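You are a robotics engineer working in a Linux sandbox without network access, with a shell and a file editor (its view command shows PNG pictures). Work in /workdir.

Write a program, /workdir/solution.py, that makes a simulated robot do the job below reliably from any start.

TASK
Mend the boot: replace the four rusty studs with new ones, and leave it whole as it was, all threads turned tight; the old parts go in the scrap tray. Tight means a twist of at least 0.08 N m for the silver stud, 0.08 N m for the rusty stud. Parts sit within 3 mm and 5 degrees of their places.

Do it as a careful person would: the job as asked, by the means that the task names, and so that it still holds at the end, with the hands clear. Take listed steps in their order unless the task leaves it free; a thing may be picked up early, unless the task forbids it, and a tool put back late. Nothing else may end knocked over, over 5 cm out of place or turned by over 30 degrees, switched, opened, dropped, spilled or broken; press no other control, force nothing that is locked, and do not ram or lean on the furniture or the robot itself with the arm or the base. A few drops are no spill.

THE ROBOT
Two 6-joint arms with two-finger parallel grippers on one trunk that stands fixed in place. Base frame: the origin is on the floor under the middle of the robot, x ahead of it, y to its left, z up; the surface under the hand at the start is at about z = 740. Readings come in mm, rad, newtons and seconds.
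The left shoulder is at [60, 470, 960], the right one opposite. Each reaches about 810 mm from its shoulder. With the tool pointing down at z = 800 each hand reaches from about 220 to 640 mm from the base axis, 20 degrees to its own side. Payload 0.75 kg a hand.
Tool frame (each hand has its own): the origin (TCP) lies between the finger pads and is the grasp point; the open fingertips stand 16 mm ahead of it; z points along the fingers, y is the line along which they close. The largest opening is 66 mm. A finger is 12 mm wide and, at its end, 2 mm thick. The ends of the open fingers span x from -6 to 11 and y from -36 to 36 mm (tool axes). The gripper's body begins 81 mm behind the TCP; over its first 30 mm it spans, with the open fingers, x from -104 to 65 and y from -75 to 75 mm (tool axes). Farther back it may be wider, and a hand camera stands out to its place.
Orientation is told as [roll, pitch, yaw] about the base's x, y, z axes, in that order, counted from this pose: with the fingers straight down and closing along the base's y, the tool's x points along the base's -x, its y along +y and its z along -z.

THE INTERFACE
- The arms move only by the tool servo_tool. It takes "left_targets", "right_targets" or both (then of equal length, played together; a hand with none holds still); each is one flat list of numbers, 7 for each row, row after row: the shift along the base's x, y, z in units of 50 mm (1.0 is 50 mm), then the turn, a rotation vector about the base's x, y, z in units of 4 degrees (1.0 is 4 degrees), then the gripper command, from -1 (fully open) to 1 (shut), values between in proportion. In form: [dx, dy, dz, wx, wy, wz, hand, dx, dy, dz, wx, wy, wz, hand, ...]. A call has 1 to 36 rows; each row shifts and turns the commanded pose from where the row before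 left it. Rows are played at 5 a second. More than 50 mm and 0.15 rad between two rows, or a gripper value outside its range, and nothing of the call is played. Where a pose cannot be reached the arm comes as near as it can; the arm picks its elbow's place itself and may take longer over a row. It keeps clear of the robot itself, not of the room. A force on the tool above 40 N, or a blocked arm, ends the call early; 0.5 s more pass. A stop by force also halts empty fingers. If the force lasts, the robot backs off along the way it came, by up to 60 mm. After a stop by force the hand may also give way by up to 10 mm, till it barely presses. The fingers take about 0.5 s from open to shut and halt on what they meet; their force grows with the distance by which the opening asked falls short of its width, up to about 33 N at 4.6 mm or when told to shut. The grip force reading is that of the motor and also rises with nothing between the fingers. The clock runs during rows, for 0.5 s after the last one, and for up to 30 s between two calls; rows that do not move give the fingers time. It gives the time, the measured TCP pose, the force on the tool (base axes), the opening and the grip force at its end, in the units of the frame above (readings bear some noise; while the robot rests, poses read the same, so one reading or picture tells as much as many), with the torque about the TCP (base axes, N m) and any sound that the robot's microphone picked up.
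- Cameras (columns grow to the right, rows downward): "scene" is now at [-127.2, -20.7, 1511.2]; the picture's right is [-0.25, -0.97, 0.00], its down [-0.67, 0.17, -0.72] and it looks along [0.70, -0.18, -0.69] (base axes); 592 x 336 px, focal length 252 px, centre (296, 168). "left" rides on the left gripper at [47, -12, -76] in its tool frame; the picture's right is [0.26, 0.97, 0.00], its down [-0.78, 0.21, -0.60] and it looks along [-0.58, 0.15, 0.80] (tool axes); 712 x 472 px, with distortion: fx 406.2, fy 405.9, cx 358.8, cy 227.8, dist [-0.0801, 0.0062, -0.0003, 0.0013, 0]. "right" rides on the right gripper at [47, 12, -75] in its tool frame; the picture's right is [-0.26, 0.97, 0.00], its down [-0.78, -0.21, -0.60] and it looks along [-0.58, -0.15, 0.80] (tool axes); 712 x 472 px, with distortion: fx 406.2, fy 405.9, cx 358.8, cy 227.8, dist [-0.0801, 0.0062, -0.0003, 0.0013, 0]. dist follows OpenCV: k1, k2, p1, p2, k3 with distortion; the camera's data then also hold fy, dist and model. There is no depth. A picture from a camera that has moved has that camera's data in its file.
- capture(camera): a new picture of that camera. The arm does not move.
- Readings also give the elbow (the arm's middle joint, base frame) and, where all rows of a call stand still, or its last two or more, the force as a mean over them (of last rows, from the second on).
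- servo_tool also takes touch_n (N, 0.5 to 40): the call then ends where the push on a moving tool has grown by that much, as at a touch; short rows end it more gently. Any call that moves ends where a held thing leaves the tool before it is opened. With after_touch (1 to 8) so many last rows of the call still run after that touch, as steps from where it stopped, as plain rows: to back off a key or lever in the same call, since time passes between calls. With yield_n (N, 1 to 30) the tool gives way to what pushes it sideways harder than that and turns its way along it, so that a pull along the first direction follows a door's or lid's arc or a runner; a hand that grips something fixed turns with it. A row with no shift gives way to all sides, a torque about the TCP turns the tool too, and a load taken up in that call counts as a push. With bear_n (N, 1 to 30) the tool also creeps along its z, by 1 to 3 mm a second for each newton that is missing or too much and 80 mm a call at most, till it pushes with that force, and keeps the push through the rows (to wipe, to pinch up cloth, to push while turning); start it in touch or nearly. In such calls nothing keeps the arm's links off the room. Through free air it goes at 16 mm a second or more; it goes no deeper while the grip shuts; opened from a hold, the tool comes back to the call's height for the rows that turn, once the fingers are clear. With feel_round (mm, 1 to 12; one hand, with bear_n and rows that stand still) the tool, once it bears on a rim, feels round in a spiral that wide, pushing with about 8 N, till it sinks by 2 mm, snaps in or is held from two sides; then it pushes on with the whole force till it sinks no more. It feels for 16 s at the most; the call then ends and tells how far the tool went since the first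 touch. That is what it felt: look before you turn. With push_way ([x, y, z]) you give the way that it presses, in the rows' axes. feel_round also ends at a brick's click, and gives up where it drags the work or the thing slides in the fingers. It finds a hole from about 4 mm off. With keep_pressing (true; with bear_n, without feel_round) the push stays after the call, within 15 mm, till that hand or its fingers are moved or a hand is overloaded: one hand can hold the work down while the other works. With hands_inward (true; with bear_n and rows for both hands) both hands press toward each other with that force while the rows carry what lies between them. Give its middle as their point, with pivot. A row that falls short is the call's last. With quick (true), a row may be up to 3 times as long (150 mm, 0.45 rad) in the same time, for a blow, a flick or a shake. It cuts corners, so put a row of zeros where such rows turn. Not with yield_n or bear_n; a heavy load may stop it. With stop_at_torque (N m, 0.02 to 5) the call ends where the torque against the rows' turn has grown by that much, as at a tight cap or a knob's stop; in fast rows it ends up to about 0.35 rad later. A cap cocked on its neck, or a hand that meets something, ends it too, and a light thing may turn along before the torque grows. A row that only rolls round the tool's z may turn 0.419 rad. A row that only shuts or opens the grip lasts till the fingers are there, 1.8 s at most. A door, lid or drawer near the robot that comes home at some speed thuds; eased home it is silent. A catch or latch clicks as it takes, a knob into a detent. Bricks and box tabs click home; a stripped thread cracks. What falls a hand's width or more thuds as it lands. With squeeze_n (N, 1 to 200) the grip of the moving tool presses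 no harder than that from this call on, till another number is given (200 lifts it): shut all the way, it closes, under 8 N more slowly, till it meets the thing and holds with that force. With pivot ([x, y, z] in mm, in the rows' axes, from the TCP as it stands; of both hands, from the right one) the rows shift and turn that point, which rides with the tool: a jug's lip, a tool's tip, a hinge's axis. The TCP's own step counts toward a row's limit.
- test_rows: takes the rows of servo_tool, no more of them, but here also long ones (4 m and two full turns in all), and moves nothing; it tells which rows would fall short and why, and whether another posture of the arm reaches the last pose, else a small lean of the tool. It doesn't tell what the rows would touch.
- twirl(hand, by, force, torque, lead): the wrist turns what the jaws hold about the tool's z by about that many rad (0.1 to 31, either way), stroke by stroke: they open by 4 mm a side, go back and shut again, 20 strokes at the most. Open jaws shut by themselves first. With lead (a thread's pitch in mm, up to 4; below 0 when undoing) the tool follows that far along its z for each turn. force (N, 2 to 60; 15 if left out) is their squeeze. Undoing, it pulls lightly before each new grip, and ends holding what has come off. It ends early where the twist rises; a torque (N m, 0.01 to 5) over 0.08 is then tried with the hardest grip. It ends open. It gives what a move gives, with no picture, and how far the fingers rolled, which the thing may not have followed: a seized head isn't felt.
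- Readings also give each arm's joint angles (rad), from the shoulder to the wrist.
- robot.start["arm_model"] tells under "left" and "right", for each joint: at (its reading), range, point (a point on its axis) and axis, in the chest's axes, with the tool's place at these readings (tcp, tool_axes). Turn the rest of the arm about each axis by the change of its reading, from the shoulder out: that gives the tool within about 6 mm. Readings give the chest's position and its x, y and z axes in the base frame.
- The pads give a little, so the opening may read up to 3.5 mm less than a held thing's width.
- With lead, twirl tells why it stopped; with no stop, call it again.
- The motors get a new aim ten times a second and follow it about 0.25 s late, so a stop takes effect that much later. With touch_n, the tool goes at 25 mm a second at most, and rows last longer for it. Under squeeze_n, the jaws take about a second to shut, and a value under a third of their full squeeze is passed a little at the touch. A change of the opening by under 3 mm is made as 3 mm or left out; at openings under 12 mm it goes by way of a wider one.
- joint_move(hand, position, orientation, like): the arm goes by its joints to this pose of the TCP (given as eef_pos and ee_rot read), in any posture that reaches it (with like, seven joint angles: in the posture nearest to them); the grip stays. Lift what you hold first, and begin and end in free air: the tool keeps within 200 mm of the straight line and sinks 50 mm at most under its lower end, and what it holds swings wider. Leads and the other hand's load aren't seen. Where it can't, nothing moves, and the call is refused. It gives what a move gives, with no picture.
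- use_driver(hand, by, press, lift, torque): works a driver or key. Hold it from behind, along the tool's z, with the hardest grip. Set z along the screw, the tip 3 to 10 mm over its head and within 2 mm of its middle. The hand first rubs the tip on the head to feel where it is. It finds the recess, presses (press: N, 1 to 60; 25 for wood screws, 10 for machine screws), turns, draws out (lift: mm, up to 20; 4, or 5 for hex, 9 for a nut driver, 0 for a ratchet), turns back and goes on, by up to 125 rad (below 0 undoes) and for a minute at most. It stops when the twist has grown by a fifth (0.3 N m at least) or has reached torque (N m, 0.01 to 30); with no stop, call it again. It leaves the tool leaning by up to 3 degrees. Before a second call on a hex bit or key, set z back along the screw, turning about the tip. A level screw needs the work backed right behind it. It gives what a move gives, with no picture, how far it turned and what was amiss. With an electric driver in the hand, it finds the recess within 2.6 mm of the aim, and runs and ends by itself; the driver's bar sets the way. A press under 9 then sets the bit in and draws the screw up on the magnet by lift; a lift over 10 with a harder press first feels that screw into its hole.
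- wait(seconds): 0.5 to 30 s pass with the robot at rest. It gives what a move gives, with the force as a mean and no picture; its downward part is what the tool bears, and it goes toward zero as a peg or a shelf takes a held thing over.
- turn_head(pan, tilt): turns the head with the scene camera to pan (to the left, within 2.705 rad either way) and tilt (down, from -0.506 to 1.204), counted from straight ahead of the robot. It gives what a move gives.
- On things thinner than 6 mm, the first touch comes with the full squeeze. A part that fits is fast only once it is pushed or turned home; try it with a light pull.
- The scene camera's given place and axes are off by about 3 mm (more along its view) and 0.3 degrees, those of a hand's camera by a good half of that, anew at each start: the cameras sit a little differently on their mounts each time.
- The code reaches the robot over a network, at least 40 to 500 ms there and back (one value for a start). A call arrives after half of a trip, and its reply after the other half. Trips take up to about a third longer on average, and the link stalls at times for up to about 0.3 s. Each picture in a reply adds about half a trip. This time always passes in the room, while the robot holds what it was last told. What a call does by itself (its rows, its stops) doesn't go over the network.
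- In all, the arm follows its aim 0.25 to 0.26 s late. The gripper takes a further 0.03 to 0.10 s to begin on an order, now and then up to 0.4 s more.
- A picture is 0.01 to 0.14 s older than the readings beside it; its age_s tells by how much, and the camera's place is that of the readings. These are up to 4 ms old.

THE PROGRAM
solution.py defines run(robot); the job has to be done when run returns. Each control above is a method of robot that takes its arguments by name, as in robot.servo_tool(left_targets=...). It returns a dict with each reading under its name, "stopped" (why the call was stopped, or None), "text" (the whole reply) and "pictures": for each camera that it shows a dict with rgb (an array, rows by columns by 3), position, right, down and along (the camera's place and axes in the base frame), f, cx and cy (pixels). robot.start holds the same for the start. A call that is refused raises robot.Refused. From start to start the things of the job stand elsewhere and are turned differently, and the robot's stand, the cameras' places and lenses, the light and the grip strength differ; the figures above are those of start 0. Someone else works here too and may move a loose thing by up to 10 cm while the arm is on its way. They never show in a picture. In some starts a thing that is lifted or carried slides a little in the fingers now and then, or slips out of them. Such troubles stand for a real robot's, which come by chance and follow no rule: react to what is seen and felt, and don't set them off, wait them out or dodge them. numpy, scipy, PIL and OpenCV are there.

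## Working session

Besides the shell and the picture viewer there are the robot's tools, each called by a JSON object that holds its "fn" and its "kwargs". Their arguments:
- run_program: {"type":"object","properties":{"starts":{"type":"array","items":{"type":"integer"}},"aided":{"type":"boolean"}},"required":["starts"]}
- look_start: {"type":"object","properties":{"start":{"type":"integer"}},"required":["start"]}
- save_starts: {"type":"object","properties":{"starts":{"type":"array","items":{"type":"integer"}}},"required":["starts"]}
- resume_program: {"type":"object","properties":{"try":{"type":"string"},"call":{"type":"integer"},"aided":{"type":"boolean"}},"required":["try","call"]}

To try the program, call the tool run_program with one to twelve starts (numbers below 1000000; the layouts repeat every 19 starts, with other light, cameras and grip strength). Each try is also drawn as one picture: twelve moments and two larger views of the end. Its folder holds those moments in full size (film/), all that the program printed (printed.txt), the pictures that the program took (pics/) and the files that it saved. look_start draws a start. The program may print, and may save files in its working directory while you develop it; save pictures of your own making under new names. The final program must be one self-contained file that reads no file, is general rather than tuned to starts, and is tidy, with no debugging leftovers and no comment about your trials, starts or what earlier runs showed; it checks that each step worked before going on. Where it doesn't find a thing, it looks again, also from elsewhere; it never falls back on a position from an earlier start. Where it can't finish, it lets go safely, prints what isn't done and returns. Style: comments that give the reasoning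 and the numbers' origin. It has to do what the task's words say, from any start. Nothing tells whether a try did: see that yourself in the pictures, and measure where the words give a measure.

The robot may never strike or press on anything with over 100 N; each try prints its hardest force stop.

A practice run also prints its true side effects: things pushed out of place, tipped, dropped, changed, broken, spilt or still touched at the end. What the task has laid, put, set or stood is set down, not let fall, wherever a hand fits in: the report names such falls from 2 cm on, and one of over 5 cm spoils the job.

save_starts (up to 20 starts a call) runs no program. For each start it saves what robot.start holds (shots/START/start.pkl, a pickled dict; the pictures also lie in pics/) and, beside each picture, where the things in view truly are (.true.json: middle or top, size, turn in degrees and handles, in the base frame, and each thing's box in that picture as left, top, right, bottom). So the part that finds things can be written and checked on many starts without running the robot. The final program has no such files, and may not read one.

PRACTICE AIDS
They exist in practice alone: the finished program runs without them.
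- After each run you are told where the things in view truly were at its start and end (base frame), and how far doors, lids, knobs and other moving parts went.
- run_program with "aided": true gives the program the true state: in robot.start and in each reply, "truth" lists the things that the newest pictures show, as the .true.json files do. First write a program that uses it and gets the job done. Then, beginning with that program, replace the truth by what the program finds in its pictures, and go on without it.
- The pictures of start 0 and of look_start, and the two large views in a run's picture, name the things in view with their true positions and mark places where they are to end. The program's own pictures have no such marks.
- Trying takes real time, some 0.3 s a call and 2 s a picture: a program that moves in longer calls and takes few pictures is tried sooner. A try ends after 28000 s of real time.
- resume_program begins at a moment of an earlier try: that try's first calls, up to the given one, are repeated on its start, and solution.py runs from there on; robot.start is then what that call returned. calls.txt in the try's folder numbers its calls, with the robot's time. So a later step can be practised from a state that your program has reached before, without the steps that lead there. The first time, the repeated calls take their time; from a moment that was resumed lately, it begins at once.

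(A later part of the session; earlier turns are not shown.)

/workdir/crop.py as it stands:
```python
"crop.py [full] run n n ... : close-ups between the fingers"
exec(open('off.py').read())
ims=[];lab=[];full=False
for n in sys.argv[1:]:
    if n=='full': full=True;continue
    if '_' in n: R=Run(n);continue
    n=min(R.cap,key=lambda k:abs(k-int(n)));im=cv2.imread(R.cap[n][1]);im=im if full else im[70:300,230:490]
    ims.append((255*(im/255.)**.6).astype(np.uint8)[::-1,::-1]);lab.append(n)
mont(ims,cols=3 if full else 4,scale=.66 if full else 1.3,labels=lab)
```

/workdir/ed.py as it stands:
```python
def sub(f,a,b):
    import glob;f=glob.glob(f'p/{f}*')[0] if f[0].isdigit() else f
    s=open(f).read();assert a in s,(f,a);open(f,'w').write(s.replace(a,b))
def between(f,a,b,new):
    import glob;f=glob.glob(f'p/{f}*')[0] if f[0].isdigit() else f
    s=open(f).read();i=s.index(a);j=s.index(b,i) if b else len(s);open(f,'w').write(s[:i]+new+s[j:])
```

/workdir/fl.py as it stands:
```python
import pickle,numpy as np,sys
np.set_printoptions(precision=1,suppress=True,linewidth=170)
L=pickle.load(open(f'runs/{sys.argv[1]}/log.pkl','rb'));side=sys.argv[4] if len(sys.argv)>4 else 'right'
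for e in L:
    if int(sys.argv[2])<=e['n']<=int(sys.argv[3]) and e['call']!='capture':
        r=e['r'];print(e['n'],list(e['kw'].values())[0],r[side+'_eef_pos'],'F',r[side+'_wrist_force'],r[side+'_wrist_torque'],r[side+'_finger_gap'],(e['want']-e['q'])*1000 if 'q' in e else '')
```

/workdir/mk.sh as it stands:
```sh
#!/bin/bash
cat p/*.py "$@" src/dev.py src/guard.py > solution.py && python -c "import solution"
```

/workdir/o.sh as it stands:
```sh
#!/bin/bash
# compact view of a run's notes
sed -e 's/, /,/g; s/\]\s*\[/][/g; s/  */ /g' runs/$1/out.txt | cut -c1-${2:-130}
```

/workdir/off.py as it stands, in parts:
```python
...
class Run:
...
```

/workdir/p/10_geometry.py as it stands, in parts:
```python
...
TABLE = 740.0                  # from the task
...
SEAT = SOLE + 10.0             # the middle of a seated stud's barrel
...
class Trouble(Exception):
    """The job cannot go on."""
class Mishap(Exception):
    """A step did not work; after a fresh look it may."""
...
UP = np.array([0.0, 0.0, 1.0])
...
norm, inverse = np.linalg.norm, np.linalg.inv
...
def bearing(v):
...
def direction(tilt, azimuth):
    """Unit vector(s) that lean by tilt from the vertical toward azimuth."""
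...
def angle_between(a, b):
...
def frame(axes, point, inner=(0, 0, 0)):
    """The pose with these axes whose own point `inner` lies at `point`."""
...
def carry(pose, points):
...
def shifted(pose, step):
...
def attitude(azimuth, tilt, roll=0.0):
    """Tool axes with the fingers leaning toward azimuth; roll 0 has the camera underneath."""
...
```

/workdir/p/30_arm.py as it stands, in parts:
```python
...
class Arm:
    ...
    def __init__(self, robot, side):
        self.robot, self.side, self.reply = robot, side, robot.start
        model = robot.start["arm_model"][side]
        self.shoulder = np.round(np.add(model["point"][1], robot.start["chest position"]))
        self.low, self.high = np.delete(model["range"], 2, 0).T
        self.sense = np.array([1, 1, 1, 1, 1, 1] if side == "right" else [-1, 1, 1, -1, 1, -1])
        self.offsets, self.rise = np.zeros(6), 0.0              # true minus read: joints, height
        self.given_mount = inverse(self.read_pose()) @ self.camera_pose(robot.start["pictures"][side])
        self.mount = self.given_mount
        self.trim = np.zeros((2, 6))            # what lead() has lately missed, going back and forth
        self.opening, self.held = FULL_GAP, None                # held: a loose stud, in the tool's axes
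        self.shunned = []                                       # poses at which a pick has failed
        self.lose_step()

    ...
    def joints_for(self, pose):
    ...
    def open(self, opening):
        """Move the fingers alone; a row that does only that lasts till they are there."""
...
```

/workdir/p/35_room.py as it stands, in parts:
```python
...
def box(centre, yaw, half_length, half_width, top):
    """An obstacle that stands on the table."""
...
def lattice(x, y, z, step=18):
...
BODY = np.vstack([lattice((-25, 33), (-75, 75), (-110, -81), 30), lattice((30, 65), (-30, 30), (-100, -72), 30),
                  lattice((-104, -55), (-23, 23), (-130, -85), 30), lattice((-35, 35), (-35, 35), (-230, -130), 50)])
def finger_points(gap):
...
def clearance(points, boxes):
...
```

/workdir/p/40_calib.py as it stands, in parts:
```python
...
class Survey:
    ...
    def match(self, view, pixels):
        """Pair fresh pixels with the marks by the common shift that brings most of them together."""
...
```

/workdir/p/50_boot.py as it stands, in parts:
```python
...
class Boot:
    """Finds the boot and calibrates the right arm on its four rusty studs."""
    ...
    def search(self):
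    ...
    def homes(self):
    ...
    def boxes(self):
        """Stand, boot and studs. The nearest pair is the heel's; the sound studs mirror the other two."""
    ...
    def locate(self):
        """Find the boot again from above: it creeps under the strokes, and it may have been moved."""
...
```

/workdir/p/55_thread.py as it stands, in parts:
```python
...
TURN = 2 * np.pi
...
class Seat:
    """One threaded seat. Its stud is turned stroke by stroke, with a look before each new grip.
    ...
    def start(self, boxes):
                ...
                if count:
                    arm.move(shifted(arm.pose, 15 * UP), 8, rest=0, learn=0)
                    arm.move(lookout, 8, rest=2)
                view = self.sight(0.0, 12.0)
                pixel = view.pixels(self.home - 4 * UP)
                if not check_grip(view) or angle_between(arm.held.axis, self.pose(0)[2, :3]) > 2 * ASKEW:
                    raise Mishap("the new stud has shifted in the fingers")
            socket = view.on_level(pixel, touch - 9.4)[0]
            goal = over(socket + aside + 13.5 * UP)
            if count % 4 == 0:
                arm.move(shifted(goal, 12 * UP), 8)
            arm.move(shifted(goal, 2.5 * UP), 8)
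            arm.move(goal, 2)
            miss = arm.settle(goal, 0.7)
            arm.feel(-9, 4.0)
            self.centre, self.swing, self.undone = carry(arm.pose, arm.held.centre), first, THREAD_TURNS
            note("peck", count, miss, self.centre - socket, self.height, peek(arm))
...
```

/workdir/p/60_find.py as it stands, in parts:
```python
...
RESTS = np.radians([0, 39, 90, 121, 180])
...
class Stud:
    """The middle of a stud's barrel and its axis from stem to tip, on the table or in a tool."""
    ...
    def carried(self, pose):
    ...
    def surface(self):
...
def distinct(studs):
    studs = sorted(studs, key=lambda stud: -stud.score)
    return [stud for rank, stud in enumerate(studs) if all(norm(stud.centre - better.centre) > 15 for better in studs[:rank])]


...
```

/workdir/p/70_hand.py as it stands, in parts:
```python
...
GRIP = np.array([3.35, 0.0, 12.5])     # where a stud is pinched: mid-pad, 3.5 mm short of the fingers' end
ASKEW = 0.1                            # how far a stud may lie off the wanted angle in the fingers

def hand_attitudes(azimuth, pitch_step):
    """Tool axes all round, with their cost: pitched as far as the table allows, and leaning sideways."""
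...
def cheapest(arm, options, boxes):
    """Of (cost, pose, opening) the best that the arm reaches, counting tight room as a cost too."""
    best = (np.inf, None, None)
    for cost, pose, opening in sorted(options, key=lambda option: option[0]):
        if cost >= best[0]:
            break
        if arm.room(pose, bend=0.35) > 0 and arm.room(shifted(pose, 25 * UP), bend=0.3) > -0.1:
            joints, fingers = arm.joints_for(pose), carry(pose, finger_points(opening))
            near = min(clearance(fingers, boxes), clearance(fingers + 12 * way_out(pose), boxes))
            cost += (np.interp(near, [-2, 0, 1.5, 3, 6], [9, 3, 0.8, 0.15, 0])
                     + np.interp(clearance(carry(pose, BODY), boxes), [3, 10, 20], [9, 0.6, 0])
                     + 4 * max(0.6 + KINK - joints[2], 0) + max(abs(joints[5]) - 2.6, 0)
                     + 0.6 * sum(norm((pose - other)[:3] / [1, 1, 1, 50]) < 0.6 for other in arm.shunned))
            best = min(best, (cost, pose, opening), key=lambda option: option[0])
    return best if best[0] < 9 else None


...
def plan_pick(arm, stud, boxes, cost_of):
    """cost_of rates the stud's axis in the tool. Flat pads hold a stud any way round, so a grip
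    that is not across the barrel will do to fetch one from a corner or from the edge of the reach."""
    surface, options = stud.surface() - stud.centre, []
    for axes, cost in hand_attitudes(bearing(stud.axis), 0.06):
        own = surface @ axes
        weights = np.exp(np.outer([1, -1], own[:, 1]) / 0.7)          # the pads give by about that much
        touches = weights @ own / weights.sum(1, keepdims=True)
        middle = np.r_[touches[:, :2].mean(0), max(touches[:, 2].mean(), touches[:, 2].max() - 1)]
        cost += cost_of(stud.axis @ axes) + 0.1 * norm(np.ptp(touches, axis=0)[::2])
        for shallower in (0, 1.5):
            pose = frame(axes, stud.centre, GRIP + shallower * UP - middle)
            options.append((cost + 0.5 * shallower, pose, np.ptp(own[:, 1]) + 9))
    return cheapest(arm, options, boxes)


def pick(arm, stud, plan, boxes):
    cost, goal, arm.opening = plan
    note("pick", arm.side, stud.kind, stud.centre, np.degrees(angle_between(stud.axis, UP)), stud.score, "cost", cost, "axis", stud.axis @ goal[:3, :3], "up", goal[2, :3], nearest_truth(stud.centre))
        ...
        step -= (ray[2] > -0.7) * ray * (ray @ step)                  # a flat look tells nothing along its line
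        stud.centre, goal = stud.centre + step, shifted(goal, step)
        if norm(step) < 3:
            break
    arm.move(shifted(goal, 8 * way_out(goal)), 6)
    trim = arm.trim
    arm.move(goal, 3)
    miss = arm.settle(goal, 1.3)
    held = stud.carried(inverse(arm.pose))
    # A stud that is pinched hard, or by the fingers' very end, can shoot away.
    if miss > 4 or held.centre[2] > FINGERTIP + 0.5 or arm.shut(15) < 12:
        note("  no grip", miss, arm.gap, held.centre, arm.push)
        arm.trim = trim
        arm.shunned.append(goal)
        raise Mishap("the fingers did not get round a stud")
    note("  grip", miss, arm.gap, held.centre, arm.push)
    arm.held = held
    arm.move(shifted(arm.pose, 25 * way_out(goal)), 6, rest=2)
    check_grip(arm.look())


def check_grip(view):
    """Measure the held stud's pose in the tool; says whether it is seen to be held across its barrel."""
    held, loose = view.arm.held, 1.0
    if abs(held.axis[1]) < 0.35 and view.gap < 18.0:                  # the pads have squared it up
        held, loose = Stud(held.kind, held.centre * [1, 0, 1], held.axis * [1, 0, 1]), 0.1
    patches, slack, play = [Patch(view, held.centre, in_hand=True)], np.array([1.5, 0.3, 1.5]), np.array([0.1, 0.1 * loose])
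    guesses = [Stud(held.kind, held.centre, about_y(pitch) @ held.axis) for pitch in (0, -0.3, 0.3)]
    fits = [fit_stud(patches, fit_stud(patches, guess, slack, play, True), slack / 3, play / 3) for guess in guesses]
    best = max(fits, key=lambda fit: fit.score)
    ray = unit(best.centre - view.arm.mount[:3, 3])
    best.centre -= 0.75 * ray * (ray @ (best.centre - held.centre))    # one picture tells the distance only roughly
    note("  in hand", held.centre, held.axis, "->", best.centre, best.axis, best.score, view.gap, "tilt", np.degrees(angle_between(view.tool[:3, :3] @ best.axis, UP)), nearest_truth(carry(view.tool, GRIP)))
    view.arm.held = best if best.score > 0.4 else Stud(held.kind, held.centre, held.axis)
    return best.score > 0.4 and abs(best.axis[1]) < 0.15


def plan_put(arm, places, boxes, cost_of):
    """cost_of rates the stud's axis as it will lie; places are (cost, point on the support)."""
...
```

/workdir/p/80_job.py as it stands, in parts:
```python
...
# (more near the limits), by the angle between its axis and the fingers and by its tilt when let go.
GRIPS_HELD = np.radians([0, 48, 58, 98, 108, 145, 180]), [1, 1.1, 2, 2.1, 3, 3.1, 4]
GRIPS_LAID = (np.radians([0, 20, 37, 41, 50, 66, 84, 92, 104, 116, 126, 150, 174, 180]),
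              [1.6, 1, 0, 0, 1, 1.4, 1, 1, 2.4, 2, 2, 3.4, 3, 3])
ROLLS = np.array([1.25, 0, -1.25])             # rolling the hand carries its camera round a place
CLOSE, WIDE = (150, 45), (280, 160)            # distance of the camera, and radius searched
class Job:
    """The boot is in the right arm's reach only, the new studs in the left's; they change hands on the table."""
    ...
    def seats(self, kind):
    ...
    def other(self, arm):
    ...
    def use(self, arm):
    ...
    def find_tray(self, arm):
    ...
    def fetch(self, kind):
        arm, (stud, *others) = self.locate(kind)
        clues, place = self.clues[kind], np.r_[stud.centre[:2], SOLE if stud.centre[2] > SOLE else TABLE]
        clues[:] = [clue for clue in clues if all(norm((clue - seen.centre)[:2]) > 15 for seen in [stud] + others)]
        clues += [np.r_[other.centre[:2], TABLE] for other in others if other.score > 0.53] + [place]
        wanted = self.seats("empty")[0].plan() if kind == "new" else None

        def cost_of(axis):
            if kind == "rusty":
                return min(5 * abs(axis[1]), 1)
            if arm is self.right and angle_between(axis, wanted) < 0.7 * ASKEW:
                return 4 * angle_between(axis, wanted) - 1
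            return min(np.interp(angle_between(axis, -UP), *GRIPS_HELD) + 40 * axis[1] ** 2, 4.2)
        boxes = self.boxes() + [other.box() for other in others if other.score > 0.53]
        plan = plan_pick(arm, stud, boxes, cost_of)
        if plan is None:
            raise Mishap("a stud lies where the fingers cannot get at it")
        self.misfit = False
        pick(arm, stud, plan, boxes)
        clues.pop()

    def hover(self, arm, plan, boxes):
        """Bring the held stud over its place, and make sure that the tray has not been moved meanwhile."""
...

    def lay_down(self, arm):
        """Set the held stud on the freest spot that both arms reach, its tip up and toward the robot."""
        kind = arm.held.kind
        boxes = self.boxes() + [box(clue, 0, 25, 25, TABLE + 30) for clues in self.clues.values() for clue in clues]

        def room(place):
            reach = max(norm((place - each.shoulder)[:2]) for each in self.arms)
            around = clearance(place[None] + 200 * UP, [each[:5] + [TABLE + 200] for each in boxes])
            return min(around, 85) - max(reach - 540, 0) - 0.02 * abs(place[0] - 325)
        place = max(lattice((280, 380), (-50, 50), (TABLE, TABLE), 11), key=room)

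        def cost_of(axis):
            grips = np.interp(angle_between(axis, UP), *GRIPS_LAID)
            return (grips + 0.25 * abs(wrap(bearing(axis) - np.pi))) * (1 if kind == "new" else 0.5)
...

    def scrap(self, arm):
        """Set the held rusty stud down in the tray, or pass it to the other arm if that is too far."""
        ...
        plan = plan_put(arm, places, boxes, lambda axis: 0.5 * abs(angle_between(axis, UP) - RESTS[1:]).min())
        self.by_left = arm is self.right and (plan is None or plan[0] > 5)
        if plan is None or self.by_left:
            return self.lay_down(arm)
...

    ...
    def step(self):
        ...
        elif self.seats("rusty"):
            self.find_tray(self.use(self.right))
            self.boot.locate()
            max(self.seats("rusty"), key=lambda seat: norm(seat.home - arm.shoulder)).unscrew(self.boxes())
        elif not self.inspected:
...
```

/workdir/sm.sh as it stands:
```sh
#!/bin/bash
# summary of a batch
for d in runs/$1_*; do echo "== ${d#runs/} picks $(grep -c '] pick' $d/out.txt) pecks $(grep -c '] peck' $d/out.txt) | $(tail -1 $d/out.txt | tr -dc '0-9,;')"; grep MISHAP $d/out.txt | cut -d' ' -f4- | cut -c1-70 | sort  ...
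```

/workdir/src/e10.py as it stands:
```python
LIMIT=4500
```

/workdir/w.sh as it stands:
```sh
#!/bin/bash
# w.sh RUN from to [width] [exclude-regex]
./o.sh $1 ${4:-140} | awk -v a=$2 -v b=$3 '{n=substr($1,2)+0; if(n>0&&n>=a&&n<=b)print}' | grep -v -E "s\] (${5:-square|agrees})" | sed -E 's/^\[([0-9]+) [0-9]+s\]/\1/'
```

```bash
cd /workdir && cat >> off.py <<'E'
def job_at(run,n):
    "a Job with the state that the notes tell at call n"
    import re
    R=Run(run);J=Job(R.fake)
    for A in J.arms:
        e=[e for e in R.log if e['n']<=n and e['call']=='capture' and e['kw']['camera']==A.side and 'cal' in e][-1]
        A.offsets,A.rise,A.mount,_,A.given_mount=e['cal']
        A.reply=[e for e in R.log if e['n']<=n and e['call']!='capture'][-1]['r']
    for l in open(f'runs/{run}/out.txt'):
        m=re.match(r'\[(\d+) \d+s\] +(\w+) (.*)',l)
        if not m or int(m[1])>n: continue
        if m[2]=='boot':
            H=np.array(eval(re.search(r'\[\[.*\]\]',m[3])[0]));J.boot=Boot.__new__(Boot);J.boot.arm=J.right;J.boot.seats=[Seat(J.right,np.r_[h,SEAT]) for h in H];J.boot.pattern=J.boot.homes-J.boot.homes.mean(0)
        if m[2]=='square':
            w=m[3].split()
            if float(w[-2])>=.8 and float(w[-1])>=.5: (J.tray if w[0]=='65.0' else J.block).place=np.array(eval(re.search(r'\[.*\]',m[3])[0]))
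    J.block.label=np.array([-1.,0,0]);J.ready=True
    return J,R
E
cat > f2.py <<'E'
exec(open('off.py').read())
for run,n,z in (('024_start13',1016,749.47),('024_start11',1404,752),('024_start14',806,748.8)):
    J,R=job_at(run,n);A=J.right;boxes=J.boxes()
    stud=Stud('new',[320,0,z],direction(np.radians(38.45),np.pi))
    for s in J.boot.seats:
        w=s.plan()
        plan=plan_pick(A,stud,boxes,lambda a:4*angle_between(a,w)-1 if angle_between(a,w)<.07 else 20)
        if plan:
            c,P,o=plan;print(run,round(np.degrees(s.tilt)),round(c,2),P[2,:3],'ang',angle_between(stud.axis@P[:3,:3],w).round(3),'fing',clearance(carry(P,finger_points(o)),boxes).round(1),'body',clearance(carry(P,BODY),boxes).round(1),A.joints_for(P))
        else: print(run,round(np.degrees(s.tilt)),None)
E
python f2.py; diff p_old2/70_hand.py p_old3/70_hand.py; diff p_old2/35_room.py p_old3/35_room.py; diff p_old2/40_calib.py p_old3/40_calib.py
```

```text
024_start13 1 -0.55 [-0.61  0.   -0.79] ang 0.027 fing 3.8 body 17.2 [ 1.3   0.83  1.46 -0.96  0.89  1.9 ]
024_start13 1 -0.55 [-0.61  0.   -0.79] ang 0.027 fing 3.8 body 17.2 [ 1.3   0.83  1.46 -0.96  0.89  1.9 ]
024_start13 21 2.94 [ 0.24  0.   -0.97] ang 0.061 fing 5.0 body 7.5 [ 1.16  0.83  1.32 -0.36  0.94 -1.81]
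024_start13 14 7.59 [-0.78  0.   -0.62] ang 0.021 fing 3.6 body 3.6 [ 1.37  0.9   1.48 -1.26  1.    2.2 ]
024_start11 1 -0.66 [-0.61  0.   -0.79] ang 0.027 fing 6.4 body 17.2 [ 1.3   0.83  1.45 -0.83  0.87  1.9 ]
024_start11 1 -0.66 [-0.61  0.   -0.79] ang 0.027 fing 6.4 body 17.2 [ 1.3   0.83  1.45 -0.83  0.87  1.9 ]
024_start11 21 2.8 [ 0.11  0.39 -0.91] ang 0.051 fing 2.3 body 8.3 [ 1.22  0.98  1.06 -0.38  1.25 -2.42]
024_start11 21 2.8 [ 0.11  0.39 -0.91] ang 0.051 fing 2.3 body 8.3 [ 1.22  0.98  1.06 -0.38  1.25 -2.42]
024_start14 1 -0.52 [-0.61  0.   -0.79] ang 0.027 fing 3.2 body 17.2 [ 1.3   0.83  1.46 -0.89  0.88  1.93]
024_start14 1 -0.52 [-0.61  0.   -0.79] ang 0.027 fing 3.2 body 17.2 [ 1.3   0.83  1.46 -0.89  0.88  1.93]
024_start14 18 7.7 [ 0.3   0.   -0.96] ang 0.061 fing 4.1 body 3.5 [ 1.18  0.82  1.35 -0.37  0.89 -1.71]
024_start14 35 -0.95 [ 0.06  0.   -1.  ] ang 0.001 fing 5.1 body 26.4 [ 1.09  0.87  1.22 -0.07  1.04 -1.98]
90a91,92
>     ray = unit(best.centre - view.arm.mount[:3, 3])
>     best.centre -= 0.75 * ray * (ray @ (best.centre - held.centre))    # one picture tells the distance only roughly
39c39,40
< TRUNK = box((0, 0), 0, 185, 650, TABLE + 85)               # the beam that carries both arms
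---
> # The beam that carries both arms, and their turrets.
> TRUNK = [box((0, 0), 0, 185, 650, TABLE + 85)] + [box((60, y), 0, 90, 90, 1000) for y in (-470, 470)]
```

```bash
cd /workdir && X="square|agrees|turn|take|sight|survey|feel"; for a in "14 1690 1724" "2 1960 1994" "6 1965 1990" "2 1385 1413" "2 1470 1498" "14 1790 1815" "11 2335 2358" "15 985 1004"; do set -- $a; echo "- $1"; ./w.sh 024_start$1 $2 $3 175 $X | tail -5; done
```

```text
- 14
1711 pick left new [608.17,183.15,751.07] 178.74 0.85 cost 3.24 axis [0.58,0.01,0.82] up [-0.56,0.0,-0.83] ('s',[624,200,750],-51,180)
1714 aim [0.12,0.4,0.0] 1.01 True
1718 grip 0.85 17.3 [3.83,-0.28,11.81] 1.42
1720 in hand [3.83,-0.0,11.81][0.58,0.0,0.81] -> [2.19,0.18,11.23][0.56,0.01,0.83] 1.1 17.3 tilt 179.43 ('s',[626,200,776],-51,180)
1724 MISHAP the tray has been moved
- 2
1982 pick left new [472.3,154.15,751.04] 170.3 1.0 cost 3.31 axis [0.57,0.0,0.82] up [-0.7,0.0,-0.71] ('s',[456,149,751],76,172)
1985 aim [0.3,0.12,0.0] 0.88 True
1988 grip 0.57 17.1 [3.09,0.5,12.21] 1.93
1990 in hand [3.09,0.0,12.21][0.57,-0.0,0.82] -> [3.57,0.2,12.19][0.62,0.01,0.78] 1.06 17.1 tilt 173.43 ('s',[456,147,775],73,173)
1994 MISHAP the tray has been moved
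- 6
1978 pick right new [304.83,6.77,748.35] 120.29 0.97 cost 2.41 axis [0.99,-0.0,0.17] up [-0.35,0.0,-0.94] ('s',[313,-2,750],-157,121)
1981 aim [-0.16,-0.5,0.0] 0.89 True
1984 grip 0.84 17.0 [3.46,0.72,12.81] 4.08
1986 in hand [3.46,0.0,12.81][0.99,0.0,0.17] -> [2.69,-0.19,12.67][0.99,0.01,0.16] 0.94 16.8 tilt 120.35 ('s',[314,-4,775],-154,121)
1990 MISHAP the tray has been moved
- 2
1391 put right cost 0.76 [320.04,-1.37,752.3] 27.36 [0.06,-1.37,2.82] up [-0.24,0.0,-0.97]
1402 pick right new [317.94,-1.69,751.63] 38.45 0.92 cost 1.06 axis [0.25,-0.0,-0.97] up [-0.41,0.0,-0.91] ('s',[302,5,749],163,39)
1405 aim [0.22,0.2,0.0] 1.01 True
1413 no grip 5.43 26.9 [1.64,4.83,10.92] -3.25
1413 MISHAP the fingers did not get round a stud
- 2
1490 grip 2.27 17.1 [3.62,1.24,14.54] 5.94
1492 in hand [3.62,0.0,14.54][-0.39,-0.0,-0.92] -> [2.26,-0.42,13.42][-0.46,-0.01,-0.89] 0.78 17.1 tilt 41.19 ('s',[295,6,773],154,38)
1495 in hand [2.26,-0.0,13.42][-0.46,-0.0,-0.89] -> [1.8,-0.42,13.02][-0.37,0.0,-0.93] 0.89 16.8 tilt 6.15 ('s',[587,-242,904],-7,4)
1498 STOP servo_tool stopped in row 5 (right hand): the force on the tool passed its limit at 40 N (the readings are from after the stop); the commanded pose is now th
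1498 MISHAP stopped in row 5 (right hand): the force on the tool passed its limit at 40 N (the readings are from after the stop); the commanded pose is now the measure
- 14
1805 aim [-0.01,-0.58,0.0] 1.17 True
1810 grip 1.27 17.8 [3.51,1.05,13.36] 2.25
1812 in hand [3.51,0.0,13.36][-0.02,0.0,-1.0] -> [2.41,-0.76,13.35][-0.08,-0.03,-1.0] 0.69 17.8 tilt 36.54 ('s',[373,-4,773],-176,37)
1815 in hand [2.41,-0.0,13.35][-0.08,-0.0,-1.0] -> [2.94,0.22,14.9][0.42,0.0,-0.91] 0.66 17.3 tilt 29.19 ('s',[572,-337,906],-106,6)
1815 MISHAP the new stud has shifted in the fingers
- 11
2345 pick left new [518.68,208.82,750.15] 119.53 0.93 cost 2.18 axis [1.0,-0.0,0.1] up [-0.41,0.0,-0.91] ('s',[527,222,750],-169,121)
2348 aim [-0.02,0.2,0.0] 1.03 True
2352 grip 0.93 17.1 [2.72,-0.73,12.19] 5.16
2354 in hand [2.72,-0.0,12.19][1.0,-0.0,0.1] -> [2.33,0.3,11.52][0.99,-0.01,0.11] 1.15 17.1 tilt 120.83 ('s',[526,223,775],-169,121)
2358 MISHAP the tray has been moved
- 15
1004 MISHAP a stud lies where the fingers cannot get at it
```

```bash
cd /workdir && python fl.py 024_start2 1493 1500; ./w.sh 024_start2 1493 1530 150 "square|agrees|turn|feel|STOP|MISHAP"; python crop.py 024_start2 1492 1495 024_start14 1812 1815
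```

```text
1493 1 [292.4, -4.9, 784.6] F [3.1, 6.7, -3.4] [-0.1, 0.1, -0.04] 16.8 
1494 24 [589.3, -248.3, 920.2] F [0.2, 0.1, 2.2] [-0.06, 0.12, 0.06] 16.8 [12.8 -3.2  0.5  1.5 16.7  0. ]
1496 6 [586.2, -229.6, 908.6] F [-8.2, -1.6, -1.1] [0.08, -0.07, -0.06] 16.8 [ 0.2  0.1  0.3 -8.7  8.4 -7.1]
1497 5 [586.0, -230.2, 897.0] F [0.4, -0.1, 1.5] [0.02, 0.13, 0.07] 16.8 [-1.1  0.2 -5.4 -3.4 13.9 -4.8]
1498 5 [584.6, -231.2, 893.5] F [-3.0, -0.3, -0.2] [-0.02, -0.13, -0.01] 16.8 
1499 8 [584.5, -231.3, 927.7] F [1.2, 1.1, -3.6] [0.08, -0.12, -0.09] 16.8 [ 0.9 -6.   8.3 -0.8 -7.5 -5.4]
1500 right [587.2, -230.5, 934.9] F [9.8, 2.7, 0.4] [-0.03, 0.12, 0.04] 16.8 
1495 sight [-0.26,1.43,0.72] 0.88 h 0.0 n 6.21 ('s',[587,-242,904],-7,4)
1495 in hand [2.26,-0.0,13.42][-0.46,-0.0,-0.89] -> [1.8,-0.42,13.02][-0.37,0.0,-0.93] 0.89 16.8 tilt 6.15 ('s',[587,-242,904],-7,4)
1504 put right cost 0.05 [383.12,-2.01,751.25] 37.09 [3.08,-2.0,2.22] up [0.27,0.0,-0.96]
1511 locate [1.24,1.1,0.78,1.21][[0.0,-3.0],[-0.0,-3.0],[-1.0,-2.0],[1.0,-4.0]]
1517 survey right new [380.0,0.0,740.0] 150 [1513,1515,1517] ([384.0,-3.0,752.0],39,0.9)
1517 pick right new [384.16,-3.05,751.55] 38.7 0.9 cost -0.95 axis [-0.37,0.0,-0.93] up [0.3,0.0,-0.96] ('s',[368,5,749],105,39)
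1520 aim [-0.64,0.21,0.0] 0.97 True
1524 grip 0.54 16.8 [3.45,0.46,12.9] 2.97
1526 in hand [3.45,0.0,12.9][-0.37,-0.0,-0.93] -> [3.51,-0.27,12.25][-0.38,-0.0,-0.92] 0.88 16.8 tilt 39.53 ('s',[369,5,774],105,38)
1529 sight [-1.44,-2.43,5.76] 0.93 h 0.0 n 6.21 ('s',[582,-232,906],-1,1)
1529 in hand [3.51,-0.0,12.25][-0.38,-0.0,-0.92] -> [3.56,-0.29,12.21][-0.37,0.0,-0.93] 1.02 16.4 tilt 0.82 ('s',[582,-232,906],-1,1)
```

View /workdir/v/a.png

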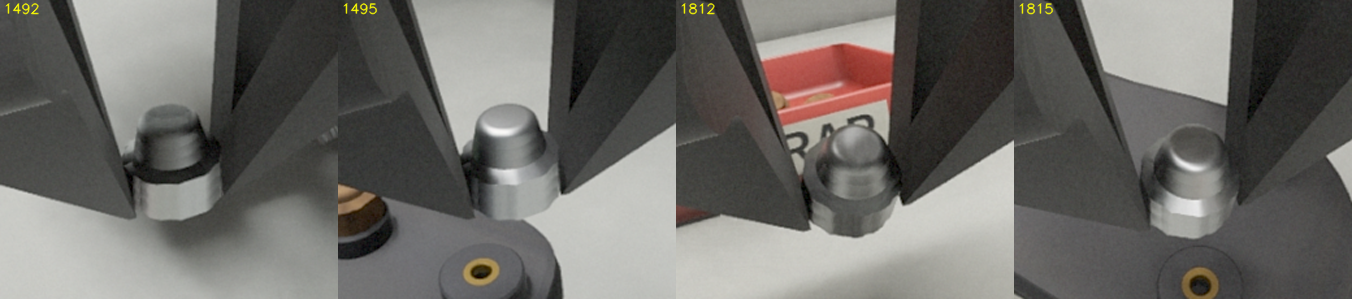

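```bash
cd /workdir && ./w.sh 024_start15 985 1012 195 "turn|feel"; python crop.py full 024_start15 1000 1002 1004
```

```text
989 square 65.0 [469.01,17.3,0.44] 0.95 0.86
989 survey right rusty [469.0,17.0,740.0] 190 [985,987,989] ([494.0,5.0,752.0],40,1.07) ([467.0,34.0,751.0],37,0.99) ([430.0,23.0,751.0],38,0.93) ([466.0,4.0,752.0],38,0.83)
998 square 65.0 [459.12,8.74,0.42] 0.9 1.0
998 square 50.0 [537.7,196.01,0.12] 0.95 1.0
998 survey left new [539.0,197.0,740.0] 280 [994,996,998] ([500.0,91.0,750.0],176,0.72)
1004 square 65.0 [458.78,6.64,0.45] 0.94 0.71
1004 square 50.0 [538.46,196.98,0.14] 0.94 0.57
1004 survey left new [500.0,91.0,740.0] 150 [1000,1002,1004] ([500.0,91.0,750.0],179,1.21) ([497.0,99.0,764.0],30,0.54)
1004 MISHAP a stud lies where the fingers cannot get at it
1011 square 65.0 [457.3,7.34,0.44] 0.92 0.86
1011 square 50.0 [538.16,197.26,0.12] 0.96 0.86
1011 survey left new [497.0,99.0,740.0] 150 [1007,1009,1011]
pics 563 captures 562
```

View /workdir/v/a.png

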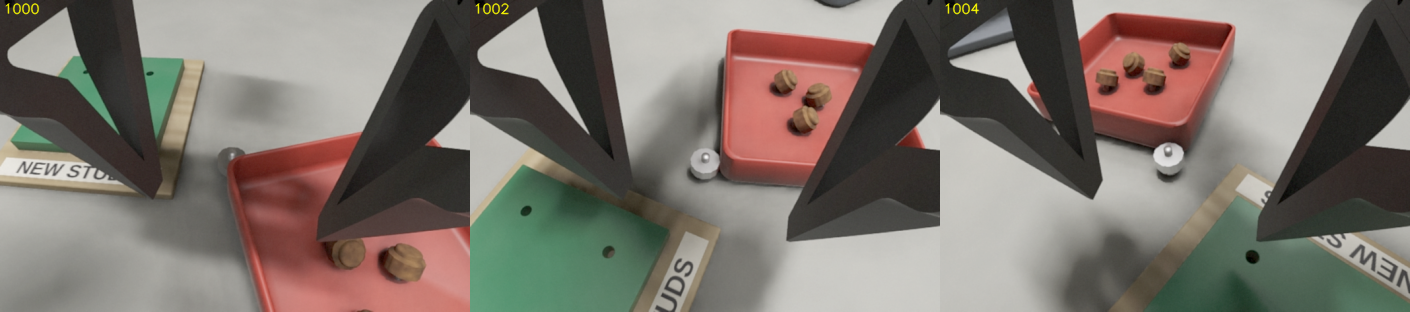

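```bash
cd /workdir && python - <<'E'
from ed import *
sub('60','all(norm(stud.centre - better.centre) > 15 for','all(norm((stud.centre - better.centre)[:2]) > 15 for')
sub('70','best = max(fits, key=lambda fit: fit.score)','best = max(fits, key=lambda fit: fit.score - 0.3 * angle_between(fit.axis, held.axis))')
sub('55','aside + 13.5 * UP','aside + 14.5 * UP')
sub('70','''    surface, options = stud.surface() - stud.centre, []
    for axes, cost in hand_attitudes(bearing(stud.axis), 0.06):''','''    surface, options = stud.surface() - stud.centre, []
    afloat = stud.surface()[:, 2].min() - TABLE
    afloat = afloat * (afloat < 4) * UP        # a stud on the table shows how high that lies in this arm's map
    for axes, cost in hand_attitudes(bearing(stud.axis), 0.06):''')
sub('70','pose = frame(axes, stud.centre, GRIP + shallower','pose = frame(axes, stud.centre - afloat, GRIP + shallower')
sub('70','''np.ptp(own[:, 1]) + 9))
    return cheapest(arm, options, boxes)
''','''np.ptp(own[:, 1]) + 9))
    cost, pose, opening = cheapest(arm, options, boxes)
    if cost >= BARRED:
        raise Mishap("a stud lies where the fingers cannot get at it")
    return cost, shifted(pose, afloat), opening
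''')
sub('70','''    best = (np.inf, None, None)
''','''    best = (BARRED, None, None)
''')
sub('70','''    return best if best[0] < 9 else None
''','''    return best
''')
sub('70','[9, 3, 0.8, 0.15, 0])','[2 * BARRED, 3, 0.8, 0.15, 0])')
sub('70','[-2, 0, 1.5, 3, 6]','[-4, 0, 1.5, 3, 6]')
sub('70','[3, 10, 20], [9, 0.6, 0])','[0, 10, 20], [2 * BARRED, 0.6, 0])')
sub('70','''+ 0.6 * sum(norm(''','''+ 0.3 * sum(norm(''')
sub('70','''ASKEW = 0.1 ''','''BARRED = 9.0                           # costs count in grips; a plan that costs this much is not tried
ASKEW = 0.1 ''')
sub('70','''    held = stud.carried(inverse(arm.pose))
    # A stud''','''    held = stud.carried(inverse(arm.pose))
    arm.tried.append(goal)
    # A stud''')
sub('70','arm.shunned.append(goal)','arm.tried.append(goal)')
sub('70','arm.shunned','arm.tried')
sub('30','''        self.shunned = []                                       # poses at which a pick has failed
''','''        self.tried = []                                         # grips taken for the present seat
''')
sub('70','''counting tight room as a cost too."""''','''counting tight room as a cost too.

    Grips that have been tried cost a little more each time, so that none is repeated for ever."""''')
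sub('80','[1, 1.1, 2, 2.1, 3, 3.1, 4]','[1, 1.2, 2, 2.4, 3, 3.4, 4]')
sub('80','return 4 * angle_between(axis, wanted) - 1\n','return 4 * angle_between(axis, wanted) - 1.2 - 0.3 * min(len(arm.tried), 8)\n')
sub('80','''        if plan is None:
            raise Mishap("a stud lies where the fingers cannot get at it")
''','')
between('80','    def lay_down','    def scrap','''    def last_grip_costs(self, place, boxes):
        """For each of the WAYS in which a new stud may lean here: how hard it is to take it tip first."""
        seat, costs = self.seats("empty")[0], []
        for way in WAYS:
            attitudes = attitude(way, seat.tilt - RESTS[1]), attitude(way + np.pi, seat.tilt + RESTS[1])
            options = [(0, frame(axes, place + 9 * UP, GRIP), 27) for axes in attitudes]
            costs.append(min(cheapest(self.right, options, boxes)[0] / 3, 0.9))
        return np.mean([np.roll(costs, steps) for steps in range(-2, 3)], axis=0)      # it may roll a little

    def lay_down(self, arm):
        """Set the held stud on a free spot between the arms, turned so that the next grip is easy."""
        kind, plans = arm.held.kind, []
        taker = self.right if kind == "new" else self.other(arm)
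        boxes = self.boxes() + [box(clue, 0, 25, 25, TABLE + 30) for clues in self.clues.values() for clue in clues]

        def crowding(place):
            around = clearance(place[None] + 200 * UP, [each[:5] + [TABLE + 200] for each in boxes])
            return (max(80 - around, 0) / 50) ** 2 + max(norm((place - taker.shoulder)[:2]) - 545, 0) / 100 + abs(place[0] - 350) / 500
        for place in sorted(lattice((290, 380), (-50, 50), (TABLE, TABLE), 26)[::2], key=crowding)[:5]:
            onward = self.last_grip_costs(place, boxes) if kind == "new" else 0 * WAYS

            def cost_of(axis):
                return np.interp(angle_between(axis, UP), *GRIPS_LAID) + onward[int(round(bearing(axis) / WAYS[1]))]
            plans.append(plan_put(arm, [(crowding(place), place)], boxes, cost_of))
        plan = min(plans, key=lambda each: each[0])
        if plan[0] >= BARRED:
            raise Trouble("there is no room to set a stud down")
        place = np.r_[carry(plan[1], arm.held.centre)[:2], TABLE]
        self.hover(arm, plan, boxes)
        put(arm, plan)
        self.clues[kind].insert(0, place)

''')
sub('80','''        self.by_left = arm is self.right and (plan is None or plan[0] > 5)
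        if plan is None or self.by_left:''','''        self.by_left = arm is self.right and plan[0] > 5
        if self.by_left or plan[0] >= BARRED:''')
sub('80','''ROLLS = np''','''WAYS = np.arange(24) * TURN / 24
ROLLS = np''')
sub('80','''            self.find_tray(self.use(self.right))
            self.boot.locate()
''','''            self.left.tried, self.right.tried = [], []
            self.find_tray(self.use(self.right))
            self.boot.locate()
''')
E
cat > f3.py <<'E'
exec(open('off.py').read())
note=lambda *a:None
last={}
def put(arm,plan): last['stud']=arm.held.carried(plan[1]);last['c']=plan[0];arm.held=None
Job.hover=lambda *a:None
rng=np.random.default_rng(0)
for run in sys.argv[1:]:
    J,R=job_at(run,200);out=[]
    for k,s in enumerate(J.boot.seats):
        for o in J.boot.seats: o.kind='rusty'
        s.kind='empty';wanted=s.plan();J.right.tried=[];a=np.radians([20,65,110,145][k]);A=J.left
        A.held=Stud('new',GRIP,[np.sin(a)*rng.choice([-1,1]),0,-np.cos(a)]);seq=f't{np.degrees(s.tilt):.0f}:'
        for i in range(7):
            J.clues['new']=[];t0=time.time();J.lay_down(A);t1=time.time()-t0;st=last['stud'];tilt=RESTS[abs(RESTS-angle_between(st.axis,UP)).argmin()]
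            st=Stud('new',st.centre,direction(tilt,bearing(st.axis)+rng.normal()*.25));st.centre[2]+=TABLE-st.surface()[:,2].min()+rng.uniform(-3,3)
            A=J.right;J.locate=lambda kind:(A,[st])
            def pick(arm,stud,plan,boxes): arm.held=stud.carried(inverse(plan[1]));arm.tried.append(plan[1]);last['p']=plan[0]
            J.fetch('new');seq+=f' {np.degrees(tilt):.0f}({last["c"]:.1f},{last["p"]:.1f})'
            if angle_between(A.held.axis,wanted)<.1: break
        out.append(seq)
    print(run[9:],st.centre[:2].round(),' | '.join(out),round(t1,1),flush=True)
E
(python f3.py 024_start{1,2,3,5,6,9} > v/o1.txt 2>&1 &  python f3.py 024_start{11,13,14,15,16,18} > v/o2.txt 2>&1; wait); cat v/o1.txt v/o2.txt
```

```text
1 [358. -50.] t1: 39(0.2,-0.9) | t1: 39(0.2,-1.0) | t1: 90(1.2,1.4) 39(0.1,-1.2) | t14: 121(2.1,2.4) 39(0.2,-1.3) 2.9
2 [358. -50.] t1: 39(0.2,-0.9) | t1: 39(0.2,-1.0) | t25: 90(1.1,2.2) 39(0.2,-1.4) | t21: 90(1.8,2.2) 39(0.2,-1.3) 3.0
3 [290.  25.] t1: 39(0.4,-0.9) | t1: 39(0.6,-0.9) | t42: 90(1.2,2.3) 39(0.4,-1.4) | t42: 121(2.2,3.0) 90(1.2,2.3) 39(0.4,-1.7) 5.9
5 [335. -25.] t1: 39(0.2,-0.9) | t1: 39(0.2,-0.9) | t1: 90(1.2,1.5) 39(0.1,-1.2) | t11: 121(2.1,2.4) 39(0.3,-1.3) 3.2
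6 [358. -25.] t1: 39(0.2,-0.9) | t1: 39(0.2,-1.0) | t1: 90(1.2,1.4) 39(0.1,-1.2) | t14: 121(2.1,2.4) 39(0.3,-1.3) 3.0
9 [358. -50.] t1: 39(0.2,-0.9) | t1: 39(0.2,-1.0) | t1: 90(1.2,1.4) 39(0.1,-1.2) | t32: 121(2.1,2.5) 90(1.1,1.4) 39(0.1,-1.7) 3.2
11 [358. -50.] t1: 39(0.2,-0.9) | t1: 39(0.2,-0.9) | t21: 90(1.1,1.5) 39(0.1,-1.3) | t21: 121(2.1,2.4) 39(0.3,-1.3) 2.7
13 [335.   0.] t1: 39(0.2,-0.9) | t1: 39(0.2,-0.9) | t21: 90(1.2,2.2) 39(0.3,-1.3) | t14: 90(2.2,2.3) 39(0.9,-0.8) 3.6
14 [358. -25.] t1: 39(0.2,-0.9) | t1: 39(0.2,-0.9) | t18: 90(1.2,2.2) 39(0.2,-1.3) | t35: 121(2.1,2.5) 90(1.1,1.4) 39(0.1,-1.7) 3.4
pics 563 captures 562
15 [312. -50.] t1: 39(0.2,-0.9) | t1: 39(0.3,-1.0) | t42: 90(1.2,2.2) 39(0.2,-1.4) | t42: 121(2.1,2.4) 39(0.4,-1.4) 3.0
16 [358. -50.] t1: 39(0.2,-0.9) | t7: 39(0.2,-1.0) | t42: 90(1.1,1.4) 39(0.1,-1.4) | t42: 121(2.1,2.4) 39(0.2,-1.4) 3.4
18 [335. -50.] t1: 39(0.2,-0.9) | t7: 39(0.2,-1.0) | t35: 90(1.1,2.2) 39(0.2,-1.4) | t42: 121(2.1,2.5) 90(1.1,1.7) 39(0.1,-1.7) 3.3
```

```bash
cd /workdir && ./mk.sh src/e10.py; grep -n "shunned\|plan is None" p/*.py; python -m pyflakes solution.py 2>&1 | head; grep -n "tried" p/*.py | cut -c1-150
```

```text
python3.13: No module named pyflakes
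p/30_arm.py:21:        self.tried = []                                         # grips taken for the present seat
p/55_thread.py:145:        boss's height, which fixes the socket's place on its line of sight; then it is tried all round."""
p/70_hand.py:3:BARRED = 9.0                           # costs count in grips; a plan that costs this much is not tried
p/70_hand.py:17:    Grips that have been tried cost a little more each time, so that none is repeated for ever."""
p/70_hand.py:28:                     + 0.3 * sum(norm((pose - other)[:3] / [1, 1, 1, 50]) < 0.6 for other in arm.tried))
p/70_hand.py:83:    arm.tried.append(goal)
p/70_hand.py:88:        arm.tried.append(goal)
p/80_job.py:124:                return 4 * angle_between(axis, wanted) - 1.2 - 0.3 * min(len(arm.tried), 8)
p/80_job.py:224:            self.left.tried, self.right.tried = [], []
p/80_job.py:235:        """A last look at tray and boot; a stud that does not show as seated is tried once more."""
```

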